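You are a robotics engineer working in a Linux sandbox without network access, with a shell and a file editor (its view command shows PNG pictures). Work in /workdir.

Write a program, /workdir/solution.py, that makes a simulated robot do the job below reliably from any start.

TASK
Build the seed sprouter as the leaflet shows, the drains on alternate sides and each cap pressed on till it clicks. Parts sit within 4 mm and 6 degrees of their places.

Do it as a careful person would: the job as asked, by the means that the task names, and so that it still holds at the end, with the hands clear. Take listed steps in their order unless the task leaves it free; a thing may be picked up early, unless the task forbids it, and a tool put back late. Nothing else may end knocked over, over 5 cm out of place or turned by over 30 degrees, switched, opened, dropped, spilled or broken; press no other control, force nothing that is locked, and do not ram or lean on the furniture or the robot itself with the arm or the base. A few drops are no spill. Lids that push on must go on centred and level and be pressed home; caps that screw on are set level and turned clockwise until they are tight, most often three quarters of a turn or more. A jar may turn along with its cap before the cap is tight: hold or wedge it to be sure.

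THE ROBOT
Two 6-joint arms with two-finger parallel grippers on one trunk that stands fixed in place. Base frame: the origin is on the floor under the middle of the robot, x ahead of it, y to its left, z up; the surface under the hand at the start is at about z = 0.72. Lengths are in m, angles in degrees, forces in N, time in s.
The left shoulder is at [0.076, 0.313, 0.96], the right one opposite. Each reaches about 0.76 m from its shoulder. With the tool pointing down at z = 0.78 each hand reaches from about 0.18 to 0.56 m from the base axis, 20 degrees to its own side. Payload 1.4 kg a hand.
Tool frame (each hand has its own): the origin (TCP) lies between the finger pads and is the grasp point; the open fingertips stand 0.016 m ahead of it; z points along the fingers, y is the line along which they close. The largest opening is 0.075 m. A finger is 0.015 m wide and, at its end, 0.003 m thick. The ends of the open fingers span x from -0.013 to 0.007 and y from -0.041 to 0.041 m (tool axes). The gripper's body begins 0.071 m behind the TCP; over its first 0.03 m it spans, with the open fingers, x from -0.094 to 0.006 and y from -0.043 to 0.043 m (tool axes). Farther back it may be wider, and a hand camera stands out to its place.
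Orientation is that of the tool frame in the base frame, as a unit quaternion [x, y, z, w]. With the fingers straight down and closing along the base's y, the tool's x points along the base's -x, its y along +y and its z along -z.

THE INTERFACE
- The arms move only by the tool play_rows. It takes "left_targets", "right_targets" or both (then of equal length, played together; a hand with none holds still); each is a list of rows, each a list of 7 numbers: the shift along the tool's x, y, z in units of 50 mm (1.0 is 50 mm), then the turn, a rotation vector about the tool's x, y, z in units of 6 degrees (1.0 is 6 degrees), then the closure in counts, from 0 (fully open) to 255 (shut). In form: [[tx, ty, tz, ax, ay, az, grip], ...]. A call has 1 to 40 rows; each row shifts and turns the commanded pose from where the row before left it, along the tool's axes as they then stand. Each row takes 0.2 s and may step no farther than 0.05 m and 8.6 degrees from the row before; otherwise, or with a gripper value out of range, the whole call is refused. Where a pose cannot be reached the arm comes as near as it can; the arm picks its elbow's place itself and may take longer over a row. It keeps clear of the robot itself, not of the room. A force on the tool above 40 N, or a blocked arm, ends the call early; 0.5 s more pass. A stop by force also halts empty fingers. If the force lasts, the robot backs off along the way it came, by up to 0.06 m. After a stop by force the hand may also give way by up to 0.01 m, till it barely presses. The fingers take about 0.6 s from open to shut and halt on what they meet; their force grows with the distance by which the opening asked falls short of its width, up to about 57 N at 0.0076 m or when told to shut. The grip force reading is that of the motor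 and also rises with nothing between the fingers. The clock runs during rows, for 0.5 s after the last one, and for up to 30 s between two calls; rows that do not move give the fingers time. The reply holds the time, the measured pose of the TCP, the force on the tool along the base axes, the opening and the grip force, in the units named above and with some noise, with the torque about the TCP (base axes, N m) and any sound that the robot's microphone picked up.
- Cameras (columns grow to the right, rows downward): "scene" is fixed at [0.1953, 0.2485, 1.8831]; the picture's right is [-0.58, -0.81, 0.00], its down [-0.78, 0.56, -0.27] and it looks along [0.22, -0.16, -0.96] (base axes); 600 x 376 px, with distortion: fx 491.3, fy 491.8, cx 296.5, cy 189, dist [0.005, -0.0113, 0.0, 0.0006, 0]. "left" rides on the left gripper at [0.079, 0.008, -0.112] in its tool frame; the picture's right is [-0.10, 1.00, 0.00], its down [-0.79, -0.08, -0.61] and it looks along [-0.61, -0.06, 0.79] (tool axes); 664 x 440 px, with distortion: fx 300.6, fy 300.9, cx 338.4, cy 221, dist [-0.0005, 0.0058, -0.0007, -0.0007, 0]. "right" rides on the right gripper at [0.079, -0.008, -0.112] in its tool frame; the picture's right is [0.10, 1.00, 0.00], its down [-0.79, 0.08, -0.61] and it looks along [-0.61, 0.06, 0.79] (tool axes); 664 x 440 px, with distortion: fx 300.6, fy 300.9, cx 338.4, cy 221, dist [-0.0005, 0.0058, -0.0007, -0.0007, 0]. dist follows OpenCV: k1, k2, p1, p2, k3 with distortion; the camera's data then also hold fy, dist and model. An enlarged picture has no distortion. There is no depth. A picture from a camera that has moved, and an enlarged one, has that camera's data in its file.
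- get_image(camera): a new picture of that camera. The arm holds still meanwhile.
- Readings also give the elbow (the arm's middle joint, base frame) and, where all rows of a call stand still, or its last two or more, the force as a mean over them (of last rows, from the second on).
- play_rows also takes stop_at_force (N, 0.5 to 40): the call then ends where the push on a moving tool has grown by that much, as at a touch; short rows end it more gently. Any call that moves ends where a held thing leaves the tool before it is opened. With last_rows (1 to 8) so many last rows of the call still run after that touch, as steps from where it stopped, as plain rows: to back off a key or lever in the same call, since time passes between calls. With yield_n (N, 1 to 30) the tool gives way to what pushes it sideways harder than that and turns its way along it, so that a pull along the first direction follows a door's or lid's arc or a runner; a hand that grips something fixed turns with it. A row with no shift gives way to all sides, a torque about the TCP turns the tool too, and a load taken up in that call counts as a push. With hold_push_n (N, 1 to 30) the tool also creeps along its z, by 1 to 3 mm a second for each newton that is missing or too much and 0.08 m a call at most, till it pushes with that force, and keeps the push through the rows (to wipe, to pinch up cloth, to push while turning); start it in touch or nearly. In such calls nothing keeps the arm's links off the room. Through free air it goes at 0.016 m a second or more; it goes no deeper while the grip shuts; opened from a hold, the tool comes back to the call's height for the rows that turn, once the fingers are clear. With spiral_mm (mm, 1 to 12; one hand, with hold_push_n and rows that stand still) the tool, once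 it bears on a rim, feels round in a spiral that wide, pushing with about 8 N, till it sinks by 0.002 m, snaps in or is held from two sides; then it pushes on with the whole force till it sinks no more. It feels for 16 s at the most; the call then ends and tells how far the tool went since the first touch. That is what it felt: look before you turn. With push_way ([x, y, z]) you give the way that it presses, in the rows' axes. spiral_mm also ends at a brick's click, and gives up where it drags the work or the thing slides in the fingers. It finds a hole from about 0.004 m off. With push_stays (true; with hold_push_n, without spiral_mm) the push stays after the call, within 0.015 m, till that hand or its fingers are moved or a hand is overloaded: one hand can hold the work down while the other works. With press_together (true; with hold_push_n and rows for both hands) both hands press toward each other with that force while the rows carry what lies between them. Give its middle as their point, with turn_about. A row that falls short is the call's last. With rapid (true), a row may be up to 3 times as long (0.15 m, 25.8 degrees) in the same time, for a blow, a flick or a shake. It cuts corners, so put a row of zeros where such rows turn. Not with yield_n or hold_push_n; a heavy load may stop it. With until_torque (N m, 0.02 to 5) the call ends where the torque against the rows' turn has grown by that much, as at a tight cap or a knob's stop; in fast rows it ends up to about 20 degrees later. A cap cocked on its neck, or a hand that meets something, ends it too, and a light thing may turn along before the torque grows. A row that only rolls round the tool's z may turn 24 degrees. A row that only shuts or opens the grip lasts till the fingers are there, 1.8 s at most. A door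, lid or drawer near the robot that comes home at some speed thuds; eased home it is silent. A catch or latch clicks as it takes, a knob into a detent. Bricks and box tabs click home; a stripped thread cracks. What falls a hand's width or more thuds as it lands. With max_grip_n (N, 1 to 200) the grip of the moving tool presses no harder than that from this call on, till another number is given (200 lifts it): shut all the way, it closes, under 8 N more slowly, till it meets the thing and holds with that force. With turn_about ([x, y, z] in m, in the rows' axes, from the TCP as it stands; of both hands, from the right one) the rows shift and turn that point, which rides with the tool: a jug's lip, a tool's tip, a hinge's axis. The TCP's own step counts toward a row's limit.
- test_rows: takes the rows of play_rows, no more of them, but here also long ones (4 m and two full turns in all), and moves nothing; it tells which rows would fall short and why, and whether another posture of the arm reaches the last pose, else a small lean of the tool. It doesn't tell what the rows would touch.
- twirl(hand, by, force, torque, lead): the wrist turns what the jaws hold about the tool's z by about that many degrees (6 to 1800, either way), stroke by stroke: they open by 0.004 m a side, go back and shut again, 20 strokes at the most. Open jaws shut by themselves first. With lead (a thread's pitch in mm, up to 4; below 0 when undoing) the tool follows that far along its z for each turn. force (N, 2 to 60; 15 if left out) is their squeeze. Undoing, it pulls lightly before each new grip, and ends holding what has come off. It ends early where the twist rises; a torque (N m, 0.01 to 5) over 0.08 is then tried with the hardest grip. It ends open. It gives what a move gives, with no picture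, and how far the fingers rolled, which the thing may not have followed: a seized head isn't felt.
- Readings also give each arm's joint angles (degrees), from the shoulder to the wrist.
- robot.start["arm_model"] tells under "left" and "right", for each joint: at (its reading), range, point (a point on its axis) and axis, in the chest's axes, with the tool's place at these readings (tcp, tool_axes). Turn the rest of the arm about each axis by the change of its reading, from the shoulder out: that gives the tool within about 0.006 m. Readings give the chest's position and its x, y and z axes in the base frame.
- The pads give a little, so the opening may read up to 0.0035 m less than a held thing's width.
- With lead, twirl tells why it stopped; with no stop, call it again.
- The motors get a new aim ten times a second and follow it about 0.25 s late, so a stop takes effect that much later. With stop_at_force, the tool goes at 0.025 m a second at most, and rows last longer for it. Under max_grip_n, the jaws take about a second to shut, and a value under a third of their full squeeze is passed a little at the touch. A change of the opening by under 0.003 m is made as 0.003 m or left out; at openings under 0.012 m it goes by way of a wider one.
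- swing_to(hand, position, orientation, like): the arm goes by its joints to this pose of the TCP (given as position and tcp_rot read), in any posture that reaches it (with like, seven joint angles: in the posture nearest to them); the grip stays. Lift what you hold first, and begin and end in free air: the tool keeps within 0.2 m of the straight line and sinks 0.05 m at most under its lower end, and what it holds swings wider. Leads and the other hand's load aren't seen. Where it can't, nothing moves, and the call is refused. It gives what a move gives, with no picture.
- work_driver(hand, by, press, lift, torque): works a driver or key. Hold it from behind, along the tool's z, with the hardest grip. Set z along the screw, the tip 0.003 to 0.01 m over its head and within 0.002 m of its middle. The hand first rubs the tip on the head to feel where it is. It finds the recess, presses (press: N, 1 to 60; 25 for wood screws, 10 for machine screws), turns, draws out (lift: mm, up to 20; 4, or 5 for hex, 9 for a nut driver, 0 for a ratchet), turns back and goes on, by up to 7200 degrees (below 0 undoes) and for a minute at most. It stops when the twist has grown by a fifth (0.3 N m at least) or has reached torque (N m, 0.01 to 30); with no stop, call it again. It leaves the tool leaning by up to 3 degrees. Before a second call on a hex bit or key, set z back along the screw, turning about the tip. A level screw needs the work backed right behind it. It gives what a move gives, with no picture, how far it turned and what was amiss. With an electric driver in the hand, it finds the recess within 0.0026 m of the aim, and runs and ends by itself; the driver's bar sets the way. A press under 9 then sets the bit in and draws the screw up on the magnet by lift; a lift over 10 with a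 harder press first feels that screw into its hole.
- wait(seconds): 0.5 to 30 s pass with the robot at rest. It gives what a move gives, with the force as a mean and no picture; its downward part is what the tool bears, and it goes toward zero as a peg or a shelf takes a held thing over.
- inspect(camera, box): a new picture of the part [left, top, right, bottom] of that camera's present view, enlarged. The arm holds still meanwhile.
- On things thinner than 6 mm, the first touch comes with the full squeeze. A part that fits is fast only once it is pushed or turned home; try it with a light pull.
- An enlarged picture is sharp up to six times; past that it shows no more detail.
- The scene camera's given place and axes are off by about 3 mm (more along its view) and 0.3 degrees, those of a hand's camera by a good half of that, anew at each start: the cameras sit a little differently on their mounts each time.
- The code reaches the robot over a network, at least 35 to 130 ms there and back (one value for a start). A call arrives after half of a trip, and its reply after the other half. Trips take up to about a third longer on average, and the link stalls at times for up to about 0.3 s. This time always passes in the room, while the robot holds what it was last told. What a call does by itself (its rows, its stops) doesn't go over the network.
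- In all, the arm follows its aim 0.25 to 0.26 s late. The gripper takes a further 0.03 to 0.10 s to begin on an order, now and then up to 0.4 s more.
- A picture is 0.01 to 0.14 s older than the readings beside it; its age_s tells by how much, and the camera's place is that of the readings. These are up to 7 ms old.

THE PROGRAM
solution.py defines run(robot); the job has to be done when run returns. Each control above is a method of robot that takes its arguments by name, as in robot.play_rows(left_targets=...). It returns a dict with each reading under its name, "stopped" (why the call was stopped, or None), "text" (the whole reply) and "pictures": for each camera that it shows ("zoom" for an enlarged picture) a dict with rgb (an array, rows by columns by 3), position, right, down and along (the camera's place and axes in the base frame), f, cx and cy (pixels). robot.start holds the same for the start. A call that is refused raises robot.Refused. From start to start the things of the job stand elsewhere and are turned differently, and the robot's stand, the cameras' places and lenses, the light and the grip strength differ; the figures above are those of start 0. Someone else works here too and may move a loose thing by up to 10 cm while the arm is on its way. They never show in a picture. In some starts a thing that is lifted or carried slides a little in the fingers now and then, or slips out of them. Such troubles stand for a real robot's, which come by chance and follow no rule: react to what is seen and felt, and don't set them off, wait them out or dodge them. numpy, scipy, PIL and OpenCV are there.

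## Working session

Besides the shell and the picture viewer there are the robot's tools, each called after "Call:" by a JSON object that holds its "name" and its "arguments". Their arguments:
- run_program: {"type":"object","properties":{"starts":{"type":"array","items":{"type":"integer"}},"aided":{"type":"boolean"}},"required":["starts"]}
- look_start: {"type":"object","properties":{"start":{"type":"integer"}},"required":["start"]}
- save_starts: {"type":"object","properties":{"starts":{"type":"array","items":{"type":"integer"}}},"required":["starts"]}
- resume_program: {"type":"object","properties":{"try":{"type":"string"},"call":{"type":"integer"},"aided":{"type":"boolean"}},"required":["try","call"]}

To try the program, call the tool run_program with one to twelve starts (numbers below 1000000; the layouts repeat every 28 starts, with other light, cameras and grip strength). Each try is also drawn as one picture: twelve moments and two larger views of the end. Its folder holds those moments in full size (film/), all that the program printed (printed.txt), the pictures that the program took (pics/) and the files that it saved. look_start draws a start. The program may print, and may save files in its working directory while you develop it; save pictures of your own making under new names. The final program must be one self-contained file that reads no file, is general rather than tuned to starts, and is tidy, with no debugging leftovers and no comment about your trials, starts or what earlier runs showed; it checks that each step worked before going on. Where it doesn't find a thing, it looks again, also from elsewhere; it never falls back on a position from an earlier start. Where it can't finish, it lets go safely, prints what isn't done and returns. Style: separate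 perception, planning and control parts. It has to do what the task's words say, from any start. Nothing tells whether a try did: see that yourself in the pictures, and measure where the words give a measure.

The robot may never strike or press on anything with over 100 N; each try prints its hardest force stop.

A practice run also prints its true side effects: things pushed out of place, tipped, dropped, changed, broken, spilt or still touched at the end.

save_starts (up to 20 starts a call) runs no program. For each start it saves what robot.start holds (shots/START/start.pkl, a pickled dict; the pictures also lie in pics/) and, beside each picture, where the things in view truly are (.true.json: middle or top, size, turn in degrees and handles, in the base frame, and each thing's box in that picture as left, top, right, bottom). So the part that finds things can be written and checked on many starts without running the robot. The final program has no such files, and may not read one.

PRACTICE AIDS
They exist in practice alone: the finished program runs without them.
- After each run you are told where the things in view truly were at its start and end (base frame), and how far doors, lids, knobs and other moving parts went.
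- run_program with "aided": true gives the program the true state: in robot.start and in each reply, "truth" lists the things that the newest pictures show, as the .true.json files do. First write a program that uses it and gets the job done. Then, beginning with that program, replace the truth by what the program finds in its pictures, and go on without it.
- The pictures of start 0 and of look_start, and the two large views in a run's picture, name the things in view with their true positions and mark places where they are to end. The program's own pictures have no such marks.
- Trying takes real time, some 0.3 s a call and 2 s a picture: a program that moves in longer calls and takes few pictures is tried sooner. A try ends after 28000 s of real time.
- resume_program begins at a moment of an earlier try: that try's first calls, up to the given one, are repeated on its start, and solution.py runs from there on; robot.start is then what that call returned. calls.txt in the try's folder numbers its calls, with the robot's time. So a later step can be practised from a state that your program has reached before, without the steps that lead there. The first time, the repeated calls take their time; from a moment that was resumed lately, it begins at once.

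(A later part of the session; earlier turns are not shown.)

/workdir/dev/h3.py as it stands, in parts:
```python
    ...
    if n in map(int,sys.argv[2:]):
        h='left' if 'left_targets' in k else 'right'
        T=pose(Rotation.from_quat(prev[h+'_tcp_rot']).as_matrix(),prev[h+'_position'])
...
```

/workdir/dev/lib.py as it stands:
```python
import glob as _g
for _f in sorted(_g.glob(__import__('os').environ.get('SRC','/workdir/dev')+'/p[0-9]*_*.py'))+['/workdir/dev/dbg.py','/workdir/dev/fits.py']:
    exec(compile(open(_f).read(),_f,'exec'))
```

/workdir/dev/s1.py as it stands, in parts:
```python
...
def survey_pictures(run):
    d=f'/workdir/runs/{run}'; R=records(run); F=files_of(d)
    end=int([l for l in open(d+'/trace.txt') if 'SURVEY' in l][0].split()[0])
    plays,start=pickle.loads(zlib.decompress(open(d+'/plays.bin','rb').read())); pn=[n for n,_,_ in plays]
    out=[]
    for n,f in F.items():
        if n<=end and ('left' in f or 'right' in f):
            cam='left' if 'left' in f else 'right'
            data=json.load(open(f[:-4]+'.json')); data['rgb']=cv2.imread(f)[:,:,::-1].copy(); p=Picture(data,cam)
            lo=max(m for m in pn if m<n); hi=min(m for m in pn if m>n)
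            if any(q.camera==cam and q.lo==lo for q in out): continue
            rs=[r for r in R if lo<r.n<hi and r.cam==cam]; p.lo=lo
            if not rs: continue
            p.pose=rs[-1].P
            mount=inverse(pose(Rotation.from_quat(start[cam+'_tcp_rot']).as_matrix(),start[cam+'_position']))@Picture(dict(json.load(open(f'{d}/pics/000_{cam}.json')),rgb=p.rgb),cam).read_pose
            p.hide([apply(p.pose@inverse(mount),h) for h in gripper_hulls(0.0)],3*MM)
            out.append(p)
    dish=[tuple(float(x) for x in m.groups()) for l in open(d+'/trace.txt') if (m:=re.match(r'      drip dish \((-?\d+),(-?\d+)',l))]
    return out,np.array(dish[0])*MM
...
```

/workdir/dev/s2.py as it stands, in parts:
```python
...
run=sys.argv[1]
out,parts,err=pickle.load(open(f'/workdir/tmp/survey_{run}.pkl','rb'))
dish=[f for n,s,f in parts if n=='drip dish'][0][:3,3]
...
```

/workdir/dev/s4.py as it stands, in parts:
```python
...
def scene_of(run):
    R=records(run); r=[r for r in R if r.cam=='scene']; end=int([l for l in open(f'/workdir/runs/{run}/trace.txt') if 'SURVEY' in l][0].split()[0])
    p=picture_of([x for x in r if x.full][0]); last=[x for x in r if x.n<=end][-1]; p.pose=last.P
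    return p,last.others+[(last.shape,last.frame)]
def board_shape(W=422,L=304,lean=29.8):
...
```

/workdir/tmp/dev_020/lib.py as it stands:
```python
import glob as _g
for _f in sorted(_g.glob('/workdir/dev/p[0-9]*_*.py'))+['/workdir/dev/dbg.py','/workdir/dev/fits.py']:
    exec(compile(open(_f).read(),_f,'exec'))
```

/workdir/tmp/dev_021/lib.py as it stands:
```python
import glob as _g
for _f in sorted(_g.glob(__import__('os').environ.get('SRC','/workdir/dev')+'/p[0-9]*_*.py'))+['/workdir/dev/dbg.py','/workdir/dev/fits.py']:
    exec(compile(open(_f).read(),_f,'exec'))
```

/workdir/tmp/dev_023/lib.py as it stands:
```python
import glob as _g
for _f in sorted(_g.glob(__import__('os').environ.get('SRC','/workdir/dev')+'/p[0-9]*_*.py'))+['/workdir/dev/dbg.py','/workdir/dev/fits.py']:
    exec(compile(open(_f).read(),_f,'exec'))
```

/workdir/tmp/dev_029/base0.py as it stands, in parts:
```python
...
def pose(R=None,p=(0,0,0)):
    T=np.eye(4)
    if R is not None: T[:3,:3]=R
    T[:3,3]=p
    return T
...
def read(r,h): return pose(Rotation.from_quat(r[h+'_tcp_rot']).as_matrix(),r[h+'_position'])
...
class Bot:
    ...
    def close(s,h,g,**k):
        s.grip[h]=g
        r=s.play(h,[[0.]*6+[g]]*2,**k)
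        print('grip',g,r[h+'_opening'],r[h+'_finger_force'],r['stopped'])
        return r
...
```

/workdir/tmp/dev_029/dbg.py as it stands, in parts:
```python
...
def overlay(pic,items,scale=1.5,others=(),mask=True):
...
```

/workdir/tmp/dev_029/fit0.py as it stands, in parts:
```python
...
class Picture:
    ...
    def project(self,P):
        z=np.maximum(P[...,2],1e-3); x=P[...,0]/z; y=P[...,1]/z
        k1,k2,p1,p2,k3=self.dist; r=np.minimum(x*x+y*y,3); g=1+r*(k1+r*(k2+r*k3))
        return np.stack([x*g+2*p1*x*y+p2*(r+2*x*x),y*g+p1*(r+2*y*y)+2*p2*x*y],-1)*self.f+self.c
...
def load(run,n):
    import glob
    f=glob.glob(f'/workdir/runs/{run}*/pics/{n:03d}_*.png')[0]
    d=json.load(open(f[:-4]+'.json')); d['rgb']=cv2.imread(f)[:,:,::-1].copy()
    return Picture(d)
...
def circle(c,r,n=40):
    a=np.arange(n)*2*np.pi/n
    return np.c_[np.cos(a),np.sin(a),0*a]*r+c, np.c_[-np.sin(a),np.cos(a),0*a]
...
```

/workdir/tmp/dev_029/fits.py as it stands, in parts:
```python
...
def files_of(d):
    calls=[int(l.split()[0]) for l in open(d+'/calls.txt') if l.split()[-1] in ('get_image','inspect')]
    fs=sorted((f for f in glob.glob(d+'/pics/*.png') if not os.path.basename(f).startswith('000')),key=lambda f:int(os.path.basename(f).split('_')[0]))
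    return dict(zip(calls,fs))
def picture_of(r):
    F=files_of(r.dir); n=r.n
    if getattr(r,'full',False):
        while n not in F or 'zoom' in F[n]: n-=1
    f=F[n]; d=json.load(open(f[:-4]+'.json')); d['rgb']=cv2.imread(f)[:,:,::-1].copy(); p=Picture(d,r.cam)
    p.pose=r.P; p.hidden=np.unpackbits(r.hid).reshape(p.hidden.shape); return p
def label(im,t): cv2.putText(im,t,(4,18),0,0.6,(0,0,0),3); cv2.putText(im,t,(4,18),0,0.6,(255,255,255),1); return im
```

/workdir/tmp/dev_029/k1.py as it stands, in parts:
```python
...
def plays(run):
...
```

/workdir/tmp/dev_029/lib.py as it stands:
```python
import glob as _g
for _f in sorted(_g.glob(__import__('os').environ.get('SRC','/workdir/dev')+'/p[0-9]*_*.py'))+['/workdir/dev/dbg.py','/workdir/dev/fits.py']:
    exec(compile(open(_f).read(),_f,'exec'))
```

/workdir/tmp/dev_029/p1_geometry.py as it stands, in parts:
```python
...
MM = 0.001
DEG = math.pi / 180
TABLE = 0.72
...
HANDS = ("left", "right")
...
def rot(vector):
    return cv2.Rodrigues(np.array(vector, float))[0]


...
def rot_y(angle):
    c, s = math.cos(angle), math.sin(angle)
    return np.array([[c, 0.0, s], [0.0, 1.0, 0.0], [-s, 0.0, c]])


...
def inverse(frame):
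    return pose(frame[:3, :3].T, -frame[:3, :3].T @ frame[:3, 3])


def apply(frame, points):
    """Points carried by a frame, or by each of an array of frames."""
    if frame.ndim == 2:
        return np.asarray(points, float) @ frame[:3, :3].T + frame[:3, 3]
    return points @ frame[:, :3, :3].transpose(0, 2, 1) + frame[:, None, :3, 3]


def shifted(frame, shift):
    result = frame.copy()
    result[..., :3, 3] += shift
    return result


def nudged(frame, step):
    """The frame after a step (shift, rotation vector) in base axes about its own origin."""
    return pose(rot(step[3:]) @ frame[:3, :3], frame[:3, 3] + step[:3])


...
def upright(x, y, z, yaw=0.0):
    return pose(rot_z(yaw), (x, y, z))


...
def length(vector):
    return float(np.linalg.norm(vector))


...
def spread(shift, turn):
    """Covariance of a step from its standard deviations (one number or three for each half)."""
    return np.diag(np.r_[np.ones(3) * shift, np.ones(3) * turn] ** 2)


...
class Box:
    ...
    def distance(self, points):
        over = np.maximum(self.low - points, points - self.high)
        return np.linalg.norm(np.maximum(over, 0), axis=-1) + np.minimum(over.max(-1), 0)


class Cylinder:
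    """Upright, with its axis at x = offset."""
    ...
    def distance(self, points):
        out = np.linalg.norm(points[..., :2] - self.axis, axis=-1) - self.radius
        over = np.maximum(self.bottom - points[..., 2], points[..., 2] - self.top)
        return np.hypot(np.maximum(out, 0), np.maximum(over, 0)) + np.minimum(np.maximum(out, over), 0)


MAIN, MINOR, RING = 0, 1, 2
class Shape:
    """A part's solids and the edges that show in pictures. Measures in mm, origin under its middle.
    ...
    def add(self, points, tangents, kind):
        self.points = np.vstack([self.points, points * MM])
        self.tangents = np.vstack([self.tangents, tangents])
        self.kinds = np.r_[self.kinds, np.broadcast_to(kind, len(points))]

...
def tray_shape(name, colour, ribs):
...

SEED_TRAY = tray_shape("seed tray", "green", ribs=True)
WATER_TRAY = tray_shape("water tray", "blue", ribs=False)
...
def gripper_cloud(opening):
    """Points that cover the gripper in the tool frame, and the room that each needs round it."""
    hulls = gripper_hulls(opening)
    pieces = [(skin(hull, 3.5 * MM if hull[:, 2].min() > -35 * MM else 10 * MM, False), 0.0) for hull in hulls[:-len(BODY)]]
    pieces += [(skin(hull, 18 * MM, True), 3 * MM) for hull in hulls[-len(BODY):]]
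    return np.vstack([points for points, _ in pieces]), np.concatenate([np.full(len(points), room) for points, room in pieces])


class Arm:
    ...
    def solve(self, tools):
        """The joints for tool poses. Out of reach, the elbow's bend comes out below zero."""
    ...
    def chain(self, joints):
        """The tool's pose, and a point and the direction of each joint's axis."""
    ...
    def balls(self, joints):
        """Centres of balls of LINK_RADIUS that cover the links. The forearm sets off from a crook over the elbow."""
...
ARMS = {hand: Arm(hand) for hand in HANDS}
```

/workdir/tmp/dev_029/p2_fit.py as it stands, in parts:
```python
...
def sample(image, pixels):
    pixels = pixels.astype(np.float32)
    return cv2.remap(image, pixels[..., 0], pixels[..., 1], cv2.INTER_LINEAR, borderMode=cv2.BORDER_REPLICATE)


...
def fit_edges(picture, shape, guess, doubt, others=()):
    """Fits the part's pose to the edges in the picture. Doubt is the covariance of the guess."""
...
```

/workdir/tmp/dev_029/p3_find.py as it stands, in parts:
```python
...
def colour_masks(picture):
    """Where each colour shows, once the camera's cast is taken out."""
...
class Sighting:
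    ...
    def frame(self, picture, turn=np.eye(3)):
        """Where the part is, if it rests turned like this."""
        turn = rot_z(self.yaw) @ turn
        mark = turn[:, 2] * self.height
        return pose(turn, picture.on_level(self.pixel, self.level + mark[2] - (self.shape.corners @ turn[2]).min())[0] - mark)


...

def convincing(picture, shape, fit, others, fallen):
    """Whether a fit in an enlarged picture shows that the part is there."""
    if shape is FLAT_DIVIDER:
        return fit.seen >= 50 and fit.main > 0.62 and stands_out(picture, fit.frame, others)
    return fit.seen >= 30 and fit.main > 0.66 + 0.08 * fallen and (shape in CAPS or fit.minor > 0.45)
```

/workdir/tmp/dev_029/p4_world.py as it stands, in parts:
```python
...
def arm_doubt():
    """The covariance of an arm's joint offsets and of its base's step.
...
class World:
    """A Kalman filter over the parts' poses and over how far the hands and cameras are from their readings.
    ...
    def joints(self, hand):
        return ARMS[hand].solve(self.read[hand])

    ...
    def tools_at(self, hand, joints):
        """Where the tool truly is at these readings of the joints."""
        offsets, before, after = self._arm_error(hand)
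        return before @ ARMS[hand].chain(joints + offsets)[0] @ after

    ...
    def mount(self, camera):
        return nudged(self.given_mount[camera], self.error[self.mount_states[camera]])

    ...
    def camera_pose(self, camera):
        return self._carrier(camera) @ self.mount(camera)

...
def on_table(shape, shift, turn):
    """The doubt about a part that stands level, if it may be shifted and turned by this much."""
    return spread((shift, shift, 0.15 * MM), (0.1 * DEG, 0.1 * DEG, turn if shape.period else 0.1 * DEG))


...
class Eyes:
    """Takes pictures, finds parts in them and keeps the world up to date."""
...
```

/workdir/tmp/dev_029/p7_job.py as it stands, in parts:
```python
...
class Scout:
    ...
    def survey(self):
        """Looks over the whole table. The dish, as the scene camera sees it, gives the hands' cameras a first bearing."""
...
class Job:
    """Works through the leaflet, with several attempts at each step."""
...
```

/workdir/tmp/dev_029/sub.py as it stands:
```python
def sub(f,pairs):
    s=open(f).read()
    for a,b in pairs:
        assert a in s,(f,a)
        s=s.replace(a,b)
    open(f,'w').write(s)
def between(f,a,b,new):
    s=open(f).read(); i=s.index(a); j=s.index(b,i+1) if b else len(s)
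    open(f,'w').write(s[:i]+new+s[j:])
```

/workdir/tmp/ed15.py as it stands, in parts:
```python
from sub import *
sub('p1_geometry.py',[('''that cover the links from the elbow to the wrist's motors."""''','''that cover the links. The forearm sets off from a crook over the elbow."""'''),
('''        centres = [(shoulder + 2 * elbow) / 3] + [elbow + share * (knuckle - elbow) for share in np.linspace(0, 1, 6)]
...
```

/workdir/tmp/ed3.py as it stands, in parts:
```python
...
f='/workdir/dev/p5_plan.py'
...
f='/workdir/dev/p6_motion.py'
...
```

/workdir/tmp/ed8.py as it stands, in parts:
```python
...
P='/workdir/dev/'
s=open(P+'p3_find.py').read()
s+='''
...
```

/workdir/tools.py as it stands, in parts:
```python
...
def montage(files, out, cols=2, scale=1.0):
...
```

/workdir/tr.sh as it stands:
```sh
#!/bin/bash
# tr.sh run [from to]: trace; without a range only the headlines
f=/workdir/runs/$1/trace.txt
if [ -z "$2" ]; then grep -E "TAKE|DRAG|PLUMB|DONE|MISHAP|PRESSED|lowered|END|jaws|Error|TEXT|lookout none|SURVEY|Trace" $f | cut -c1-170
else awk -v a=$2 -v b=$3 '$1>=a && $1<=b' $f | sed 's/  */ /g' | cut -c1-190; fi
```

View /workdir/tmp/a.png

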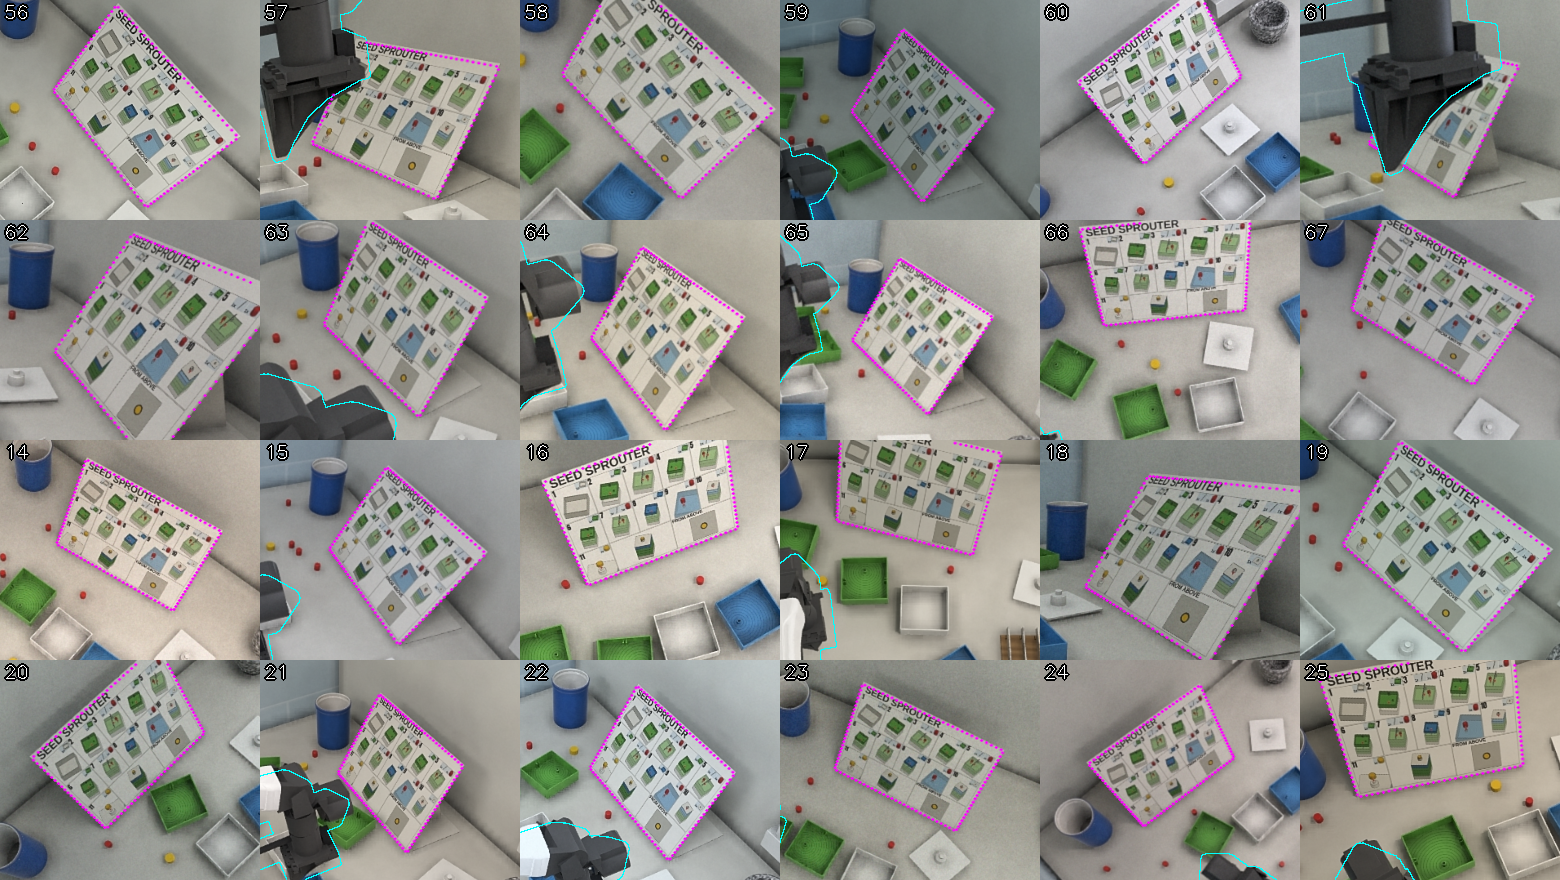

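```bash
cd /workdir/dev && python3 - <<'E'
s=open('s4.py').read()
s=s.replace("p=picture_of([x for x in r if x.full][0]); last=[x for x in r if x.n<=end][-1]; p.pose=last.P\n    return p,last.others+[(last.shape,last.frame)]",
"""full=[x for x in r if x.full and x.n<=end]; last=[x for x in R if x.n<=end][-1]
    if full: p=picture_of(full[0])
    else: p=load(run,6)
    if [x for x in r if x.n<=end]: p.pose=[x for x in r if x.n<=end][-1].P
    return p,last.others+[(last.shape,last.frame)]""")
open('s4.py','w').write(s)
E
python3 s4.py $(ls ../runs | grep -E "^0(22|23|29|30)") | awk '{printf "%s %s %s %s/%s %s %s %s %s; ", substr($1,10),$2,$3,$4,$7,$8,$9,$10,$11}'; cp ../tmp/a.png ../tmp/b.png; cat > s6.py <<'E'
from s4 import *
side=Cylinder(57,0,160); CROCK=Shape('crock','blue',(120,120,160),[side],0); CROCK.circle(56,0,48); CROCK.circle(60,160,48); CROCK.outlines=[(side,16,MAIN)]
if __name__=='__main__':
    res=pickle.load(open('/workdir/tmp/boards.pkl','rb')); ims=[]
    for run,(F,dish) in list(res.items())[:24]:
        p,o=scene_of(run); f=fit_edges(p,CROCK,upright(dish[0]+0.377,dish[1]+0.438,TABLE),on_table(CROCK,20*MM,DEG),o)
        print(run[9:],f.seen,'%.2f'%f.main,np.round(f.frame[:2,3]-dish[:2],3),end='; ')
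        im=overlay(p,[(CROCK,f.frame)],1.0,o); c=np.clip(p.project(apply(f.frame,CROCK.middle)).astype(int),(80,70),(520,306)); ims.append(label(im[c[1]-70:c[1]+70,c[0]-80:c[0]+80].copy(),run[9:]))
    montage(ims,'/workdir/tmp/a.png',8)
E
echo; python3 s6.py
```

```text
56 0 n108 m0.97/0.71 [ 0.279 -0.015] yaw; 57 1 n93 m0.92/0.89 [0.275 0.052] yaw 11.6; 58 2 n92 m0.98/0.76 [0.277 0.06 ] yaw; 59 3 n108 m0.97/0.72 [0.282 0.001] yaw 2.7; 60 4 n98 m0.99/0.82 [ 0.288 -0.088] yaw; 61 5 n51 m0.94/0.81 [0.248 0.109] yaw -8.7; 62 6 n99 m0.96/0.71 [ 0.286 -0.101] yaw; 63 7 n104 m0.97/0.70 [0.259 0.036] yaw -2.2; 64 8 n108 m0.97/0.67 [ 0.239 -0.019] yaw; 65 9 n108 m0.95/0.68 [0.274 0.015] yaw 6.0; 66 10 n81 m0.98/0.77 [0.284 0.067] yaw -4.3; 67 11 n100 m0.98/0.69 [0.282 0.042] yaw 3.5; 14 14 n108 m0.98/0.67 [0.266 0.011] yaw 7.1; 15 15 n108 m0.97/0.65 [ 0.298 -0.006] yaw; 16 16 n90 m0.98/0.75 [ 0.225 -0.006] yaw; 17 17 n79 m0.92/0.75 [0.24 0.063] yaw -14.6; 18 18 n105 m0.94/0.86 [ 0.289 -0.082] yaw; 19 19 n106 m0.97/0.69 [ 0.275 -0.074] yaw; 20 20 n97 m0.99/0.75 [0.301 0.009] yaw 3.4; 21 21 n108 m0.98/0.67 [0.287 0.06 ] yaw; 22 22 n108 m0.98/0.68 [ 0.298 -0.021] yaw; 23 23 n108 m0.97/0.67 [0.27 0.032] yaw -4.4; 24 24 n108 m0.97/0.69 [0.254 0.098] yaw -5.6; 25 25 n85 m0.96/0.83 [0.246 0.116] yaw -9.7; 71 15 n108 m0.95/0.76 [ 0.303 -0.001] yaw; 80 24 n103 m0.98/0.82 [0.254 0.098] yaw -5.4; 68 12 n108 m0.98/0.70 [0.261 0.097] yaw 3.6; 70 14 n70 m0.98/0.84 [0.266 0.011] yaw 7.3; 72 16 n94 m0.98/0.71 [ 0.225 -0.007] yaw; 73 17 n68 m0.76/0.73 [0.341 0.045] yaw -14.4; 74 18 n99 m0.94/0.74 [ 0.288 -0.081] yaw; 75 19 n108 m0.97/0.70 [ 0.275 -0.074] yaw; 77 21 n94 m0.96/0.87 [0.295 0.067] yaw -2.5; 79 23 n57 m0.98/0.79 [0.276 0.037] yaw -4.5; 88 4 n108 m0.95/0.71 [ 0.288 -0.084] yaw; 89 5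 n35 m0.95/0.67 [0.248 0.105] yaw -9.6; 92 8 n108 m0.98/0.69 [ 0.238 -0.022] yaw; 93 9 n108 m0.97/0.71 [0.273 0.015] yaw 5.9; 
56 41 0.97 [0.378 0.438]; 57 0 0.00 [0.377 0.438]; 58 0 0.00 [0.377 0.438]; 59 80 0.85 [0.379 0.442]; 60 80 0.83 [0.379 0.439]; 61 14 0.98 [0.379 0.437]; 62 80 0.85 [0.382 0.444]; 63 71 0.87 [0.381 0.441]; 64 78 0.84 [0.382 0.443]; 65 80 0.76 [0.382 0.442]; 66 80 0.81 [0.378 0.44 ]; 67 43 0.94 [0.378 0.438]; 14 58 0.80 [0.38  0.437]; 15 80 0.86 [0.381 0.443]; 16 80 0.85 [0.379 0.44 ]; 17 74 0.84 [0.38  0.438]; 18 82 0.75 [0.382 0.445]; 19 17 0.97 [0.379 0.441]; 20 80 0.82 [0.378 0.44 ]; 21 80 0.87 [0.381 0.442]; 22 80 0.89 [0.381 0.44 ]; 23 80 0.83 [0.38  0.438]; 24 80 0.78 [0.382 0.437]; 25 80 0.84 [0.381 0.438]; 
```

View /workdir/tmp/a.png

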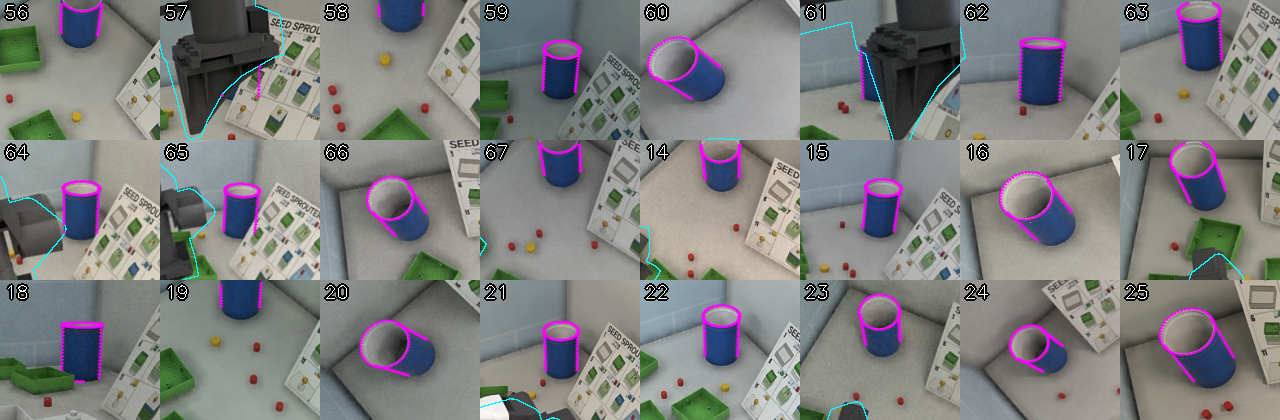

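```bash
cd /workdir/dev && cat > s7.py <<'E'
from s6 import *
import re
def wedge(F,P):
    L=apply(inverse(F),P); a=29.8*DEG; u=L[...,0]*math.sin(a)+L[...,2]*math.cos(a); v=-L[...,0]*math.cos(a)+L[...,2]*math.sin(a)
    o=np.stack([np.maximum(u-0.304,0),np.maximum(v,0),np.maximum(np.abs(L[...,1])-0.211,0),np.maximum(L[...,0]-0.26,0)],-1)
    return np.linalg.norm(o,axis=-1)+np.minimum(np.max([u-0.304,v,np.abs(L[...,1])-0.211,L[...,0]-0.26],0),0)
def cyl(c,r,h): return lambda P,dish: Cylinder(r,0,h).distance(P-dish-np.r_[c,0])
ROOM={'crock':cyl((.379,.439),60,160),'wall':lambda P,d:0.635+d[1]-P[...,1],'mortar':cyl((.39,-.49),65,80),'cone':cyl((.10,-.50),48,45),'sieve':cyl((-.025,-.5),38,29),'jlid':cyl((0,-.632),65,96),'bowl':cyl((.14,-.66),105,100)}
def layouts():
    res=pickle.load(open('/workdir/tmp/boards.pkl','rb')); L={}
    for run,v in res.items(): L.setdefault(int(run.split('start')[1])%28,v)
    return L
def paths(run):
    d=f'/workdir/runs/{run}'; plays,start=pickle.loads(zlib.decompress(open(d+'/plays.bin','rb').read()))
    line=[l for l in open(d+'/trace.txt') if 'SURVEY' in l][0]; offs=[np.array([float(x) for x in m.split(',')])*DEG for m in re.findall(r'array\(\[(.*?)\]',line)]
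    C=arm_doubt(); prev=start
    for n,k,r in plays:
        h='left' if 'left_targets' in k else 'right'; o=offs[HANDS.index(h)]; b=World.SAG[6:]+C[6:,:6]@np.linalg.solve(C[:6,:6],o-World.SAG[:6])
        base=pose(None,ARMS[h].base); before=nudged(base,b)@inverse(base)
        T=pose(Rotation.from_quat(prev[h+'_tcp_rot']).as_matrix(),prev[h+'_position']); Ts=[]
        for row in k[h+'_targets']:
            for _ in range(2): T=T@pose(rot(np.array(row[3:6])*3*DEG),np.array(row[:3])*0.025); Ts.append(T)
        q=ARMS[h].solve(np.array(Ts))+o; pts,room=gripper_cloud(round(r[h+'_opening'],3)); pts,room=pts[::3],room[::3]
        P=np.concatenate([apply(before@ARMS[h].chain(q)[0],pts),apply(before,ARMS[h].balls(q))],1); room=np.r_[room,np.full(11,0.04)]
        yield n,h,P,room
        prev=r
if __name__=='__main__':
    L=layouts()
    for run in sys.argv[1:]:
        lay=int(run.split('start')[1])%28
        if lay not in L: continue
        F,dish=L[lay]; best={}
        for n,h,P,room in paths(run):
            for name,f in [('leaflet',lambda P,d:wedge(F,P))]+list(ROOM.items()):
                g=(f(P,dish)-room).min()/MM
                if g<best.get(name,(1e9,))[0]: best[name]=(g,n,h[0])
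        print(run,lay,' '.join('%s %.0f(%d%s)'%(k,*v) for k,v in best.items() if v[0]<40),flush=True)
E
timeout 570 python3 s7.py $(ls ../runs | grep -E "^0(22|23|29|30)")
```

```text
022_start56 0 
022_start57 1 
022_start58 2 
022_start59 3 sieve 37(653r)
022_start60 4 
022_start61 5 
022_start62 6 crock 40(470l) wall -6(285l)
022_start63 7 
022_start64 8 leaflet -22(74l) cone 31(654r)
022_start65 9 
022_start66 10 
022_start67 11 leaflet 24(516l)
023_start14 14 leaflet 18(575l)
023_start15 15 wall 29(1l)
023_start16 16 leaflet 19(472l) wall 5(635l)
023_start17 17 wall 40(1l)
023_start18 18 
023_start19 19 
023_start20 20 leaflet 33(701l)
023_start21 21 crock 32(470l) wall 16(1l)
023_start22 22 wall 32(301l)
023_start23 23 leaflet 31(519l)
023_start24 24 wall 5(413l)
023_start25 25 leaflet 24(775l)
029_start71 15 
029_start80 24 wall 23(368l)
030_start68 12 
030_start70 14 leaflet 19(531l)
030_start72 16 leaflet 22(420l) wall 12(508l)
030_start73 17 
030_start74 18 
030_start75 19 
030_start77 21 crock 33(454l) wall 18(1l)
030_start79 23 
030_start88 4 wall 21(1l)
030_start89 5 
030_start92 8 leaflet -19(73l) wall 1(1l) cone 23(794r)
030_start93 9 crock 38(667l)
```

```bash
cd /workdir/dev && cat > s8.py <<'E'
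from s7 import *
L=layouts()
for run in sys.argv[1:]:
    lay=int(run.split('start')[1])%28; F,dish=L[lay]
    for n,h,P,room in paths(run):
        g=ROOM['wall'](P,dish)-room
        if g.min()<20*MM:
            i,j=np.unravel_index(g.argmin(),g.shape); print(run,n,h,'gap %.0f'%(g.min()/MM),'step',i,'of',len(g),'link' if j>=len(room)-11 else 'gripper',np.round(P[i,j],3),'ends %.0f %.0f'%(g[0].min()/MM,g[-1].min()/MM))
E
python3 s8.py 022_start62 023_start16 023_start24 030_start72 030_start92; cd ..; ./tr.sh 022_start62 280 290 | grep -v "loosen\| fit "; ./tr.sh 030_start72 503 512 | grep -v "loosen\| fit "; grep -A13 SURVEY runs/022_start62/trace.txt; grep -A13 SURVEY runs/030_start72/trace.txt
```

```text
022_start62 285 left gap -6 step 45 of 46 gripper [0.541 0.64  0.92 ] ends 273 -6
022_start62 287 left gap -4 step 7 of 14 gripper [0.55  0.638 0.888] ends -1 -4
022_start62 291 left gap -2 step 0 of 14 gripper [0.554 0.636 0.88 ] ends -2 75
023_start16 629 left gap 6 step 41 of 42 gripper [0.527 0.576 0.905] ends 257 6
023_start16 632 left gap 8 step 7 of 14 gripper [0.535 0.574 0.874] ends 11 8
023_start16 634 left gap 7 step 7 of 14 gripper [0.534 0.575 0.843] ends 7 7
023_start16 635 left gap 5 step 0 of 12 gripper [0.533 0.576 0.837] ends 5 7
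023_start16 637 left gap 7 step 0 of 4 gripper [0.535 0.575 0.835] ends 7 7
023_start16 638 left gap 7 step 15 of 16 gripper [0.535 0.575 0.905] ends 7 7
023_start16 640 left gap 14 step 0 of 46 gripper [0.54  0.567 0.903] ends 14 257
023_start24 406 left gap 9 step 41 of 42 link [0.275 0.686 1.007] ends 405 9
023_start24 408 left gap 6 step 0 of 16 link [0.287 0.689 1.008] ends 6 7
023_start24 410 left gap 6 step 7 of 14 link [0.287 0.689 0.947] ends 7 7
023_start24 412 left gap 7 step 0 of 4 link [0.287 0.688 0.937] ends 7 7
023_start24 413 left gap 5 step 15 of 16 link [0.287 0.69  1.007] ends 6 5
023_start24 415 left gap 8 step 0 of 40 link [0.286 0.687 1.011] ends 8 402
030_start72 508 left gap 12 step 45 of 46 gripper [0.482 0.573 0.915] ends 257 12
030_start72 511 left gap 16 step 7 of 14 gripper [0.493 0.569 0.883] ends 16 16
030_start72 513 left gap 15 step 7 of 14 gripper [0.493 0.569 0.853] ends 16 15
030_start72 515 left gap 20 step 0 of 4 gripper [0.501 0.565 0.844] ends 20 20
030_start72 516 left gap 20 step 15 of 16 gripper [0.501 0.565 0.914] ends 20 20
030_start92 1 left gap 1 step 0 of 4 link [0.38  0.594 1.115] ends 1 1
030_start92 2 left gap 8 step 0 of 18 link [0.382 0.586 1.118] ends 8 238
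 282 286.0 DONE divider rel [2.0 1.3 -0.1|-0.5 0.6 0.4] at (425,-1,85.0 y90.3 t0.8)
 282 286.0 TAKE siphon cap (573,587,0.0 y-0.0 t0.0) left lean 38 cost 5.0 
 283 296.4 play r 14 d=375.0 g207 (287.8 -336.0 269.5) F [2.0, -0.8, 1.4] o=14.0 
 284 297.6 play l 2 d=0.0 g139 (448.4 217.4 258.8) F [1.3, -0.4, 1.3] o=33.9 
 285 303.1 play l 23 d=405.3 g139 (573.8 572.4 83.9) F [4.0, 1.5, -0.6] o=33.9 
 287 305.2 play l 7 d=39.9 g139 (573.4 577.7 43.7) F [-1.3, -1.4, 0.4] o=33.9 
 288 305.2 FORGET siphon cap (573,587,-0.0 y-0.0 t0.0)
 288 305.2 MISHAP the siphon cap is not where it was
 290 305.2 ADD siphon cap (600,496,0.0 y-0.0 t0.0) 
 290 305.2 TAKE siphon cap (599,496,-0.0 y-0.0 t0.0) left lean 30 cost 3.9 
 505 568.5 DONE water tray rel [-0.1 -0.1 0.2|0.0 0.0 -0.1] at (423,-52,144.4 y89.9 t0.2)
 505 568.5 tick water tray
 505 568.5 TAKE siphon cap (517,518,-0.0 y-0.0 t0.0) left lean 38 cost 5.2 
 506 573.0 play r 10 d=266.8 g207 (286.8 -338.5 270.7) F [2.2, 0.8, 1.2] o=14.4 
 507 574.2 play l 2 d=0.0 g139 (351.2 43.1 342.6) F [-1.7, 2.0, -1.4] o=34.1 
 508 579.4 play l 23 d=598.0 g139 (518.9 517.0 98.4) F [0.7, -0.1, 1.4] o=34.1 
 511 581.8 play l 7 d=39.0 g139 (514.1 518.3 59.7) F [-0.5, -0.5, 1.3] o=34.1 
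 512 581.8 vague siphon cap 0.9
  66   44.4 SURVEY missing [] errors [array([-0.1,  0.6, -0.2, -5.1,  0.1,  0. ]), array([ 0.6,  0.8, -0.1, -1.8,  2.3,  4.5])]
      seed tray (252,118,0.0 y-121.8 t0.0)
      siphon cap (539,74,-0.0 y0.0 t0.0)
      vent cap (551,187,-0.0 y-0.0 t0.0)
      seed tray (437,334,-0.0 y47.3 t0.0)
      water tray (416,-148,-0.0 y-89.5 t0.0)
      seed tray (405,519,-0.0 y-6.9 t0.0)
      drip dish (423,-2,0.0 y-0.0 t0.0)
      siphon cap (573,586,-0.0 y-0.0 t0.0)
      siphon cap (556,475,-0.0 y-0.0 t0.0)
      siphon cap (714,333,-0.0 y0.0 t0.0)
      lid (584,-32,0.0 y80.1 t0.0)
      divider holder (512,-306,-0.0 y117.3 t0.0)
  66   44.4 TAKE seed tray (252,118,0.0 y-121.8 t0.0) left lean 10 cost 1.3 
  58   50.0 SURVEY missing ['divider holder'] errors [array([0.3, 0.9, 0. , 2. , 1.2, 3.2]), array([-0.2,  0.8, -0. , -2.6, -0.7, -3.6])]
      drip dish (420,-51,-0.0 y-0.1 t0.0)
      seed tray (390,108,0.0 y-101.7 t0.0)
      seed tray (464,297,-0.0 y-90.8 t0.0)
      siphon cap (638,203,-0.0 y-0.0 t0.0)
      water tray (427,-218,0.0 y104.0 t0.0)
      seed tray (421,444,0.0 y-90.1 t0.0)
      lid (569,-414,0.0 y84.1 t0.0)
      siphon cap (517,518,-0.0 y-0.0 t0.0)
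      siphon cap (539,391,-0.0 y-0.0 t0.0)
      siphon cap (552,-127,-0.0 y0.0 t0.0)
      vent cap (617,370,-0.0 y-0.0 t0.0)
  59   50.0      fit l x3.7 seed tray n176 m0.96 0.79 r0.91 s0.90 [0.1 0.4 -0.1|0.1 0.0 0.0] sd [3.8 3.9 2.9|0.6 0.6 0.6]
  60   50.0      fit l x4.4 seed tray n134 m0.93 0.89 r0.90 s0.91 [-0.0 0.1 -0.0|0.1 0.0 0.0] sd [1.0 0.7 1.1|0.4 0.3 0.4]
```

```bash
cd /workdir/dev && python3 - <<'E'
from s1 import *
ims=[]
for run in ('022_start62','030_start72','030_start92'):
    P,dish=survey_pictures(run)
    for p in [q for q in P if q.camera=='left'][2:4]:
        im=p.rgb[:,:,::-1].copy()
        for y,c in ((0.625,(0,0,255)),(0.645,(0,255,0))):
            for x in np.arange(0.2,0.95,0.04):
                u=p.project(np.array([x,dish[1]+y,TABLE])); cv2.circle(im,tuple(u.round().astype(int).tolist()),1,c,-1)
        ims.append(im[:330,250:])
montage(ims,'/workdir/tmp/a.png',3)
E
```

```text
(no output)
```

View /workdir/tmp/a.png

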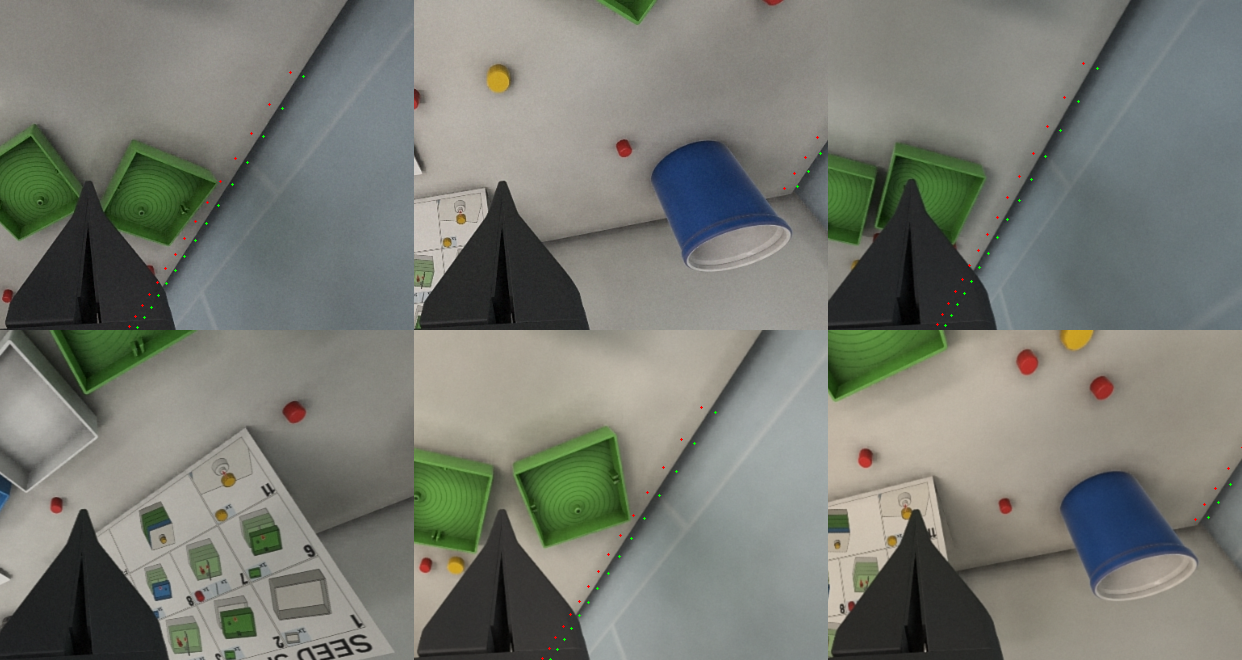

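```bash
cd /workdir && cat > tmp/ed17.py <<'E'
from sub import *
sub('p1_geometry.py',[
('''SEED_TRAY = tray_shape("seed tray"''','''def leaflet_shape():
    """The leaflet's sheet, which faces toward -x, with room for the prop behind it."""
    shape = Shape("leaflet", "white", (200, 422, 304), [Box((-100, -211, 0), (100, 211, 304))])
    for z, y in ((1, -211), (304, 211)):
        shape.line((-100, -211, z), (-100, 211, z), 30)
        shape.line((-100, y, 0), (-100, y, 304), 24)
    return shape


def crock_shape():
    side = Cylinder(56, 0, 150)
    shape = Shape("crock", "blue", (120, 120, 160), [side, Cylinder(60, 150, 160)], 0)
    shape.circle(56, 0, 48)
    shape.circle(60, 160, 48)
    shape.outlines = [(side, 16, MAIN)]
    return shape


def wall_shape():
    """The wall on the left, known by the table's edge before it."""
    shape = Shape("wall", "white", (1200, 200, 900), [Box((-600, -92, 0), (600, 100, 900))], 0)
    shape.line((-300, -100, 0), (300, -100, 0), 80)
    return shape


SEED_TRAY = tray_shape("seed tray"'''),
])
sub('p3_find.py',[
('''def convincing(picture''','''# What else stands tall by the table's parts: its shape, its stance over a spot, and the spots to try as ranges of x and y.
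FIXTURES = ((leaflet_shape(), pose(rot_y(29.8 * DEG)) @ pose(None, (0.1, 0, 0)), (0.55, 0.9), (-0.3, 0.36)),
            (crock_shape(), pose(), (0.5, 1.0), (-0.6, 0.8)),
            (wall_shape(), pose(None, (0, 0.1, 0)), (0.5, 0.51), (0.5, 0.86)))


def find_fixture(pictures, shape, stance, xs, ys, others):
    """The frame of a fixture: its best fit in one of the pictures that the rest of them bear out; or None."""
    spots = [(x, y, TABLE) for x in np.arange(*xs, 0.05) for y in np.arange(*ys, 0.05)]
    for picture in pictures:
        coloured = sample(colour_masks(picture)[shape.colour], picture.project(np.array([spots])))[0]
        fits = [fit_edges(picture, shape, shifted(stance, spot), on_table(shape, 22 * MM, 6 * DEG), others)
                for spot, likely in zip(spots, coloured) if likely or shape.colour == "white"]
        for fit in sorted(fits, key=lambda fit: -fit.main * min(fit.seen, 70))[:1]:
            checks = [fit_edges(each, shape, fit.frame, spread(4 * MM, 0.5 * DEG), others) for each in pictures]
            if sum(check.seen * (check.main - 0.8) for check in checks) > 8:
                return fit.frame
    return None


def convincing(picture'''),
])
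E
cd dev && PYTHONPATH=. python3 ../tmp/ed17.py && cat > replay.py <<'E'
from lib import *
class Out(Exception): pass
class Replay:
    """Serves a recorded run: plays in order, and between them the recorded picture that suits a request best."""
    class Refused(Exception): pass
    def __init__(s,run):
        s.d=f'/workdir/runs/{run}'; s.plays,start=pickle.loads(zlib.decompress(open(s.d+'/plays.bin','rb').read()))
        s.k=0; s.files=files_of(s.d); s.last=start
        s.start=dict(start,pictures={c:s.pic(f'{s.d}/pics/000_{c}.png') for c in ('left','right','scene')})
    def pic(s,f):
        d=json.load(open(f[:-4]+'.json')); d['rgb']=cv2.imread(f)[:,:,::-1].copy(); return d
    def play_rows(s,**k):
        s.k+=1; s.last=s.plays[s.k-1][2]; return dict(s.last,text='')
    def segment(s,camera):
        lo,hi=s.plays[s.k-1][0] if s.k else 0,s.plays[s.k][0]; out=[]
        for n,f in s.files.items():
            if lo<n<hi:
                d=json.load(open(f[:-4]+'.json')); at={h:length(np.subtract(d['position'],s.last[h+'_position'])) for h in HANDS}
                cam='scene' if length(np.subtract(d['position'],s.start['pictures']['scene']['position']))<0.003 else min(at,key=at.get)
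                if cam==camera: out.append((f,d))
        return out
    def get_image(s,camera):
        c=[f for f,d in s.segment(camera) if 'zoom' not in f]
        if not c: raise Out(s.k)
        return {'pictures':{camera:s.pic(c[0])}}
    def inspect(s,camera,box):
        full=s.start['pictures'][camera]; seg=s.segment(camera); z=full['rgb'].shape[1]/(box[2]-box[0]); best=None
        for f,d in seg:
            if 'zoom' in f:
                zz=d['f']/full['f']; mid=np.array([full['cx']+(full['rgb'].shape[1]/2-d['cx'])/zz,full['cy']+(full['rgb'].shape[0]/2-d['cy'])/zz])
                miss=length(mid-(np.add(box[:2],box[2:])/2))
                if miss<15 and (best is None or miss<best[0]): best=(miss,f)
        if best: return {'pictures':{'zoom':s.pic(best[1])}}
        c=[f for f,d in seg if 'zoom' not in f]
        if c: return {'pictures':{'zoom':s.pic(c[0])}}
        return {'pictures':{'zoom':dict(s.pic(seg[0][0]))}} if seg else {'pictures':{'zoom':dict(full,rgb=full['rgb']*0)}}
if __name__=='__main__':
    for run in sys.argv[1:]:
        robot=Replay(run); job=Job(robot); pics=[]; w=job.world
        old=Eyes.picture
        def picture(self,camera):
            p=old(self,camera)
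            if sys._getframe(1).f_code.co_name=='scan': pics.append((p,self.world.joints(camera) if camera in HANDS else None))
            return p
        Eyes.picture=picture
        try: job.scout.survey()
        except Out as e: print('out of step at',e)
        Eyes.picture=old
        out=[]
        for p,q in pics:
            final=w.tools_at(p.camera,q)@w.mount(p.camera) if q is not None else w.camera_pose('scene')
            out.append(dict(camera=p.camera,rgb=p.rgb,pose=p.pose,final=final,hidden=p.hidden,focal=p.focal,centre=p.centre,lens=p.lens))
        pickle.dump((out,[(q.shape.name,getattr(q.shape,'slots',None),q.frame) for q in w.parts],w.error),open(f'/workdir/tmp/survey_{run}.pkl','wb'))
        print(run[9:],len(pics),len(w.parts),end='; ',flush=True)
E
(python3 replay.py $(ls ../runs | grep -E "^0(22|29)") 030_start68 030_start70 030_start72 030_start73 030_start74 > ../tmp/r1.txt 2>&1 &) ; python3 replay.py $(ls ../runs | grep -E "^0(23)") 030_start75 030_start77 030_start79 030_start88 030_start89 030_start92 030_start93; sleep 15; cat ../tmp/r1.txt
```

```text
14 11 12; 15 11 11; 16 11 12; 17 11 12; 18 11 12; 19 11 12; 20 11 11; 21 11 12; 22 11 12; 23 11 12; 24 11 12; 25 11 12; 75 11 12; 77 11 12; 79 11 12; 88 11 12; 89 11 12; 92 11 12; 93 11 12; 56 11 12; 57 11 12; 58 11 12; 59 11 12; 60 11 12; 61 11 12; 62 11 12; 63 11 12; 64 11 12; 65 11 12; 66 11 11; 67 11 12; 71 11 12; 80 11 12; 68 11 12; 70 11 12; 72 11 11; 73 11 12; 74 11 12; 
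```

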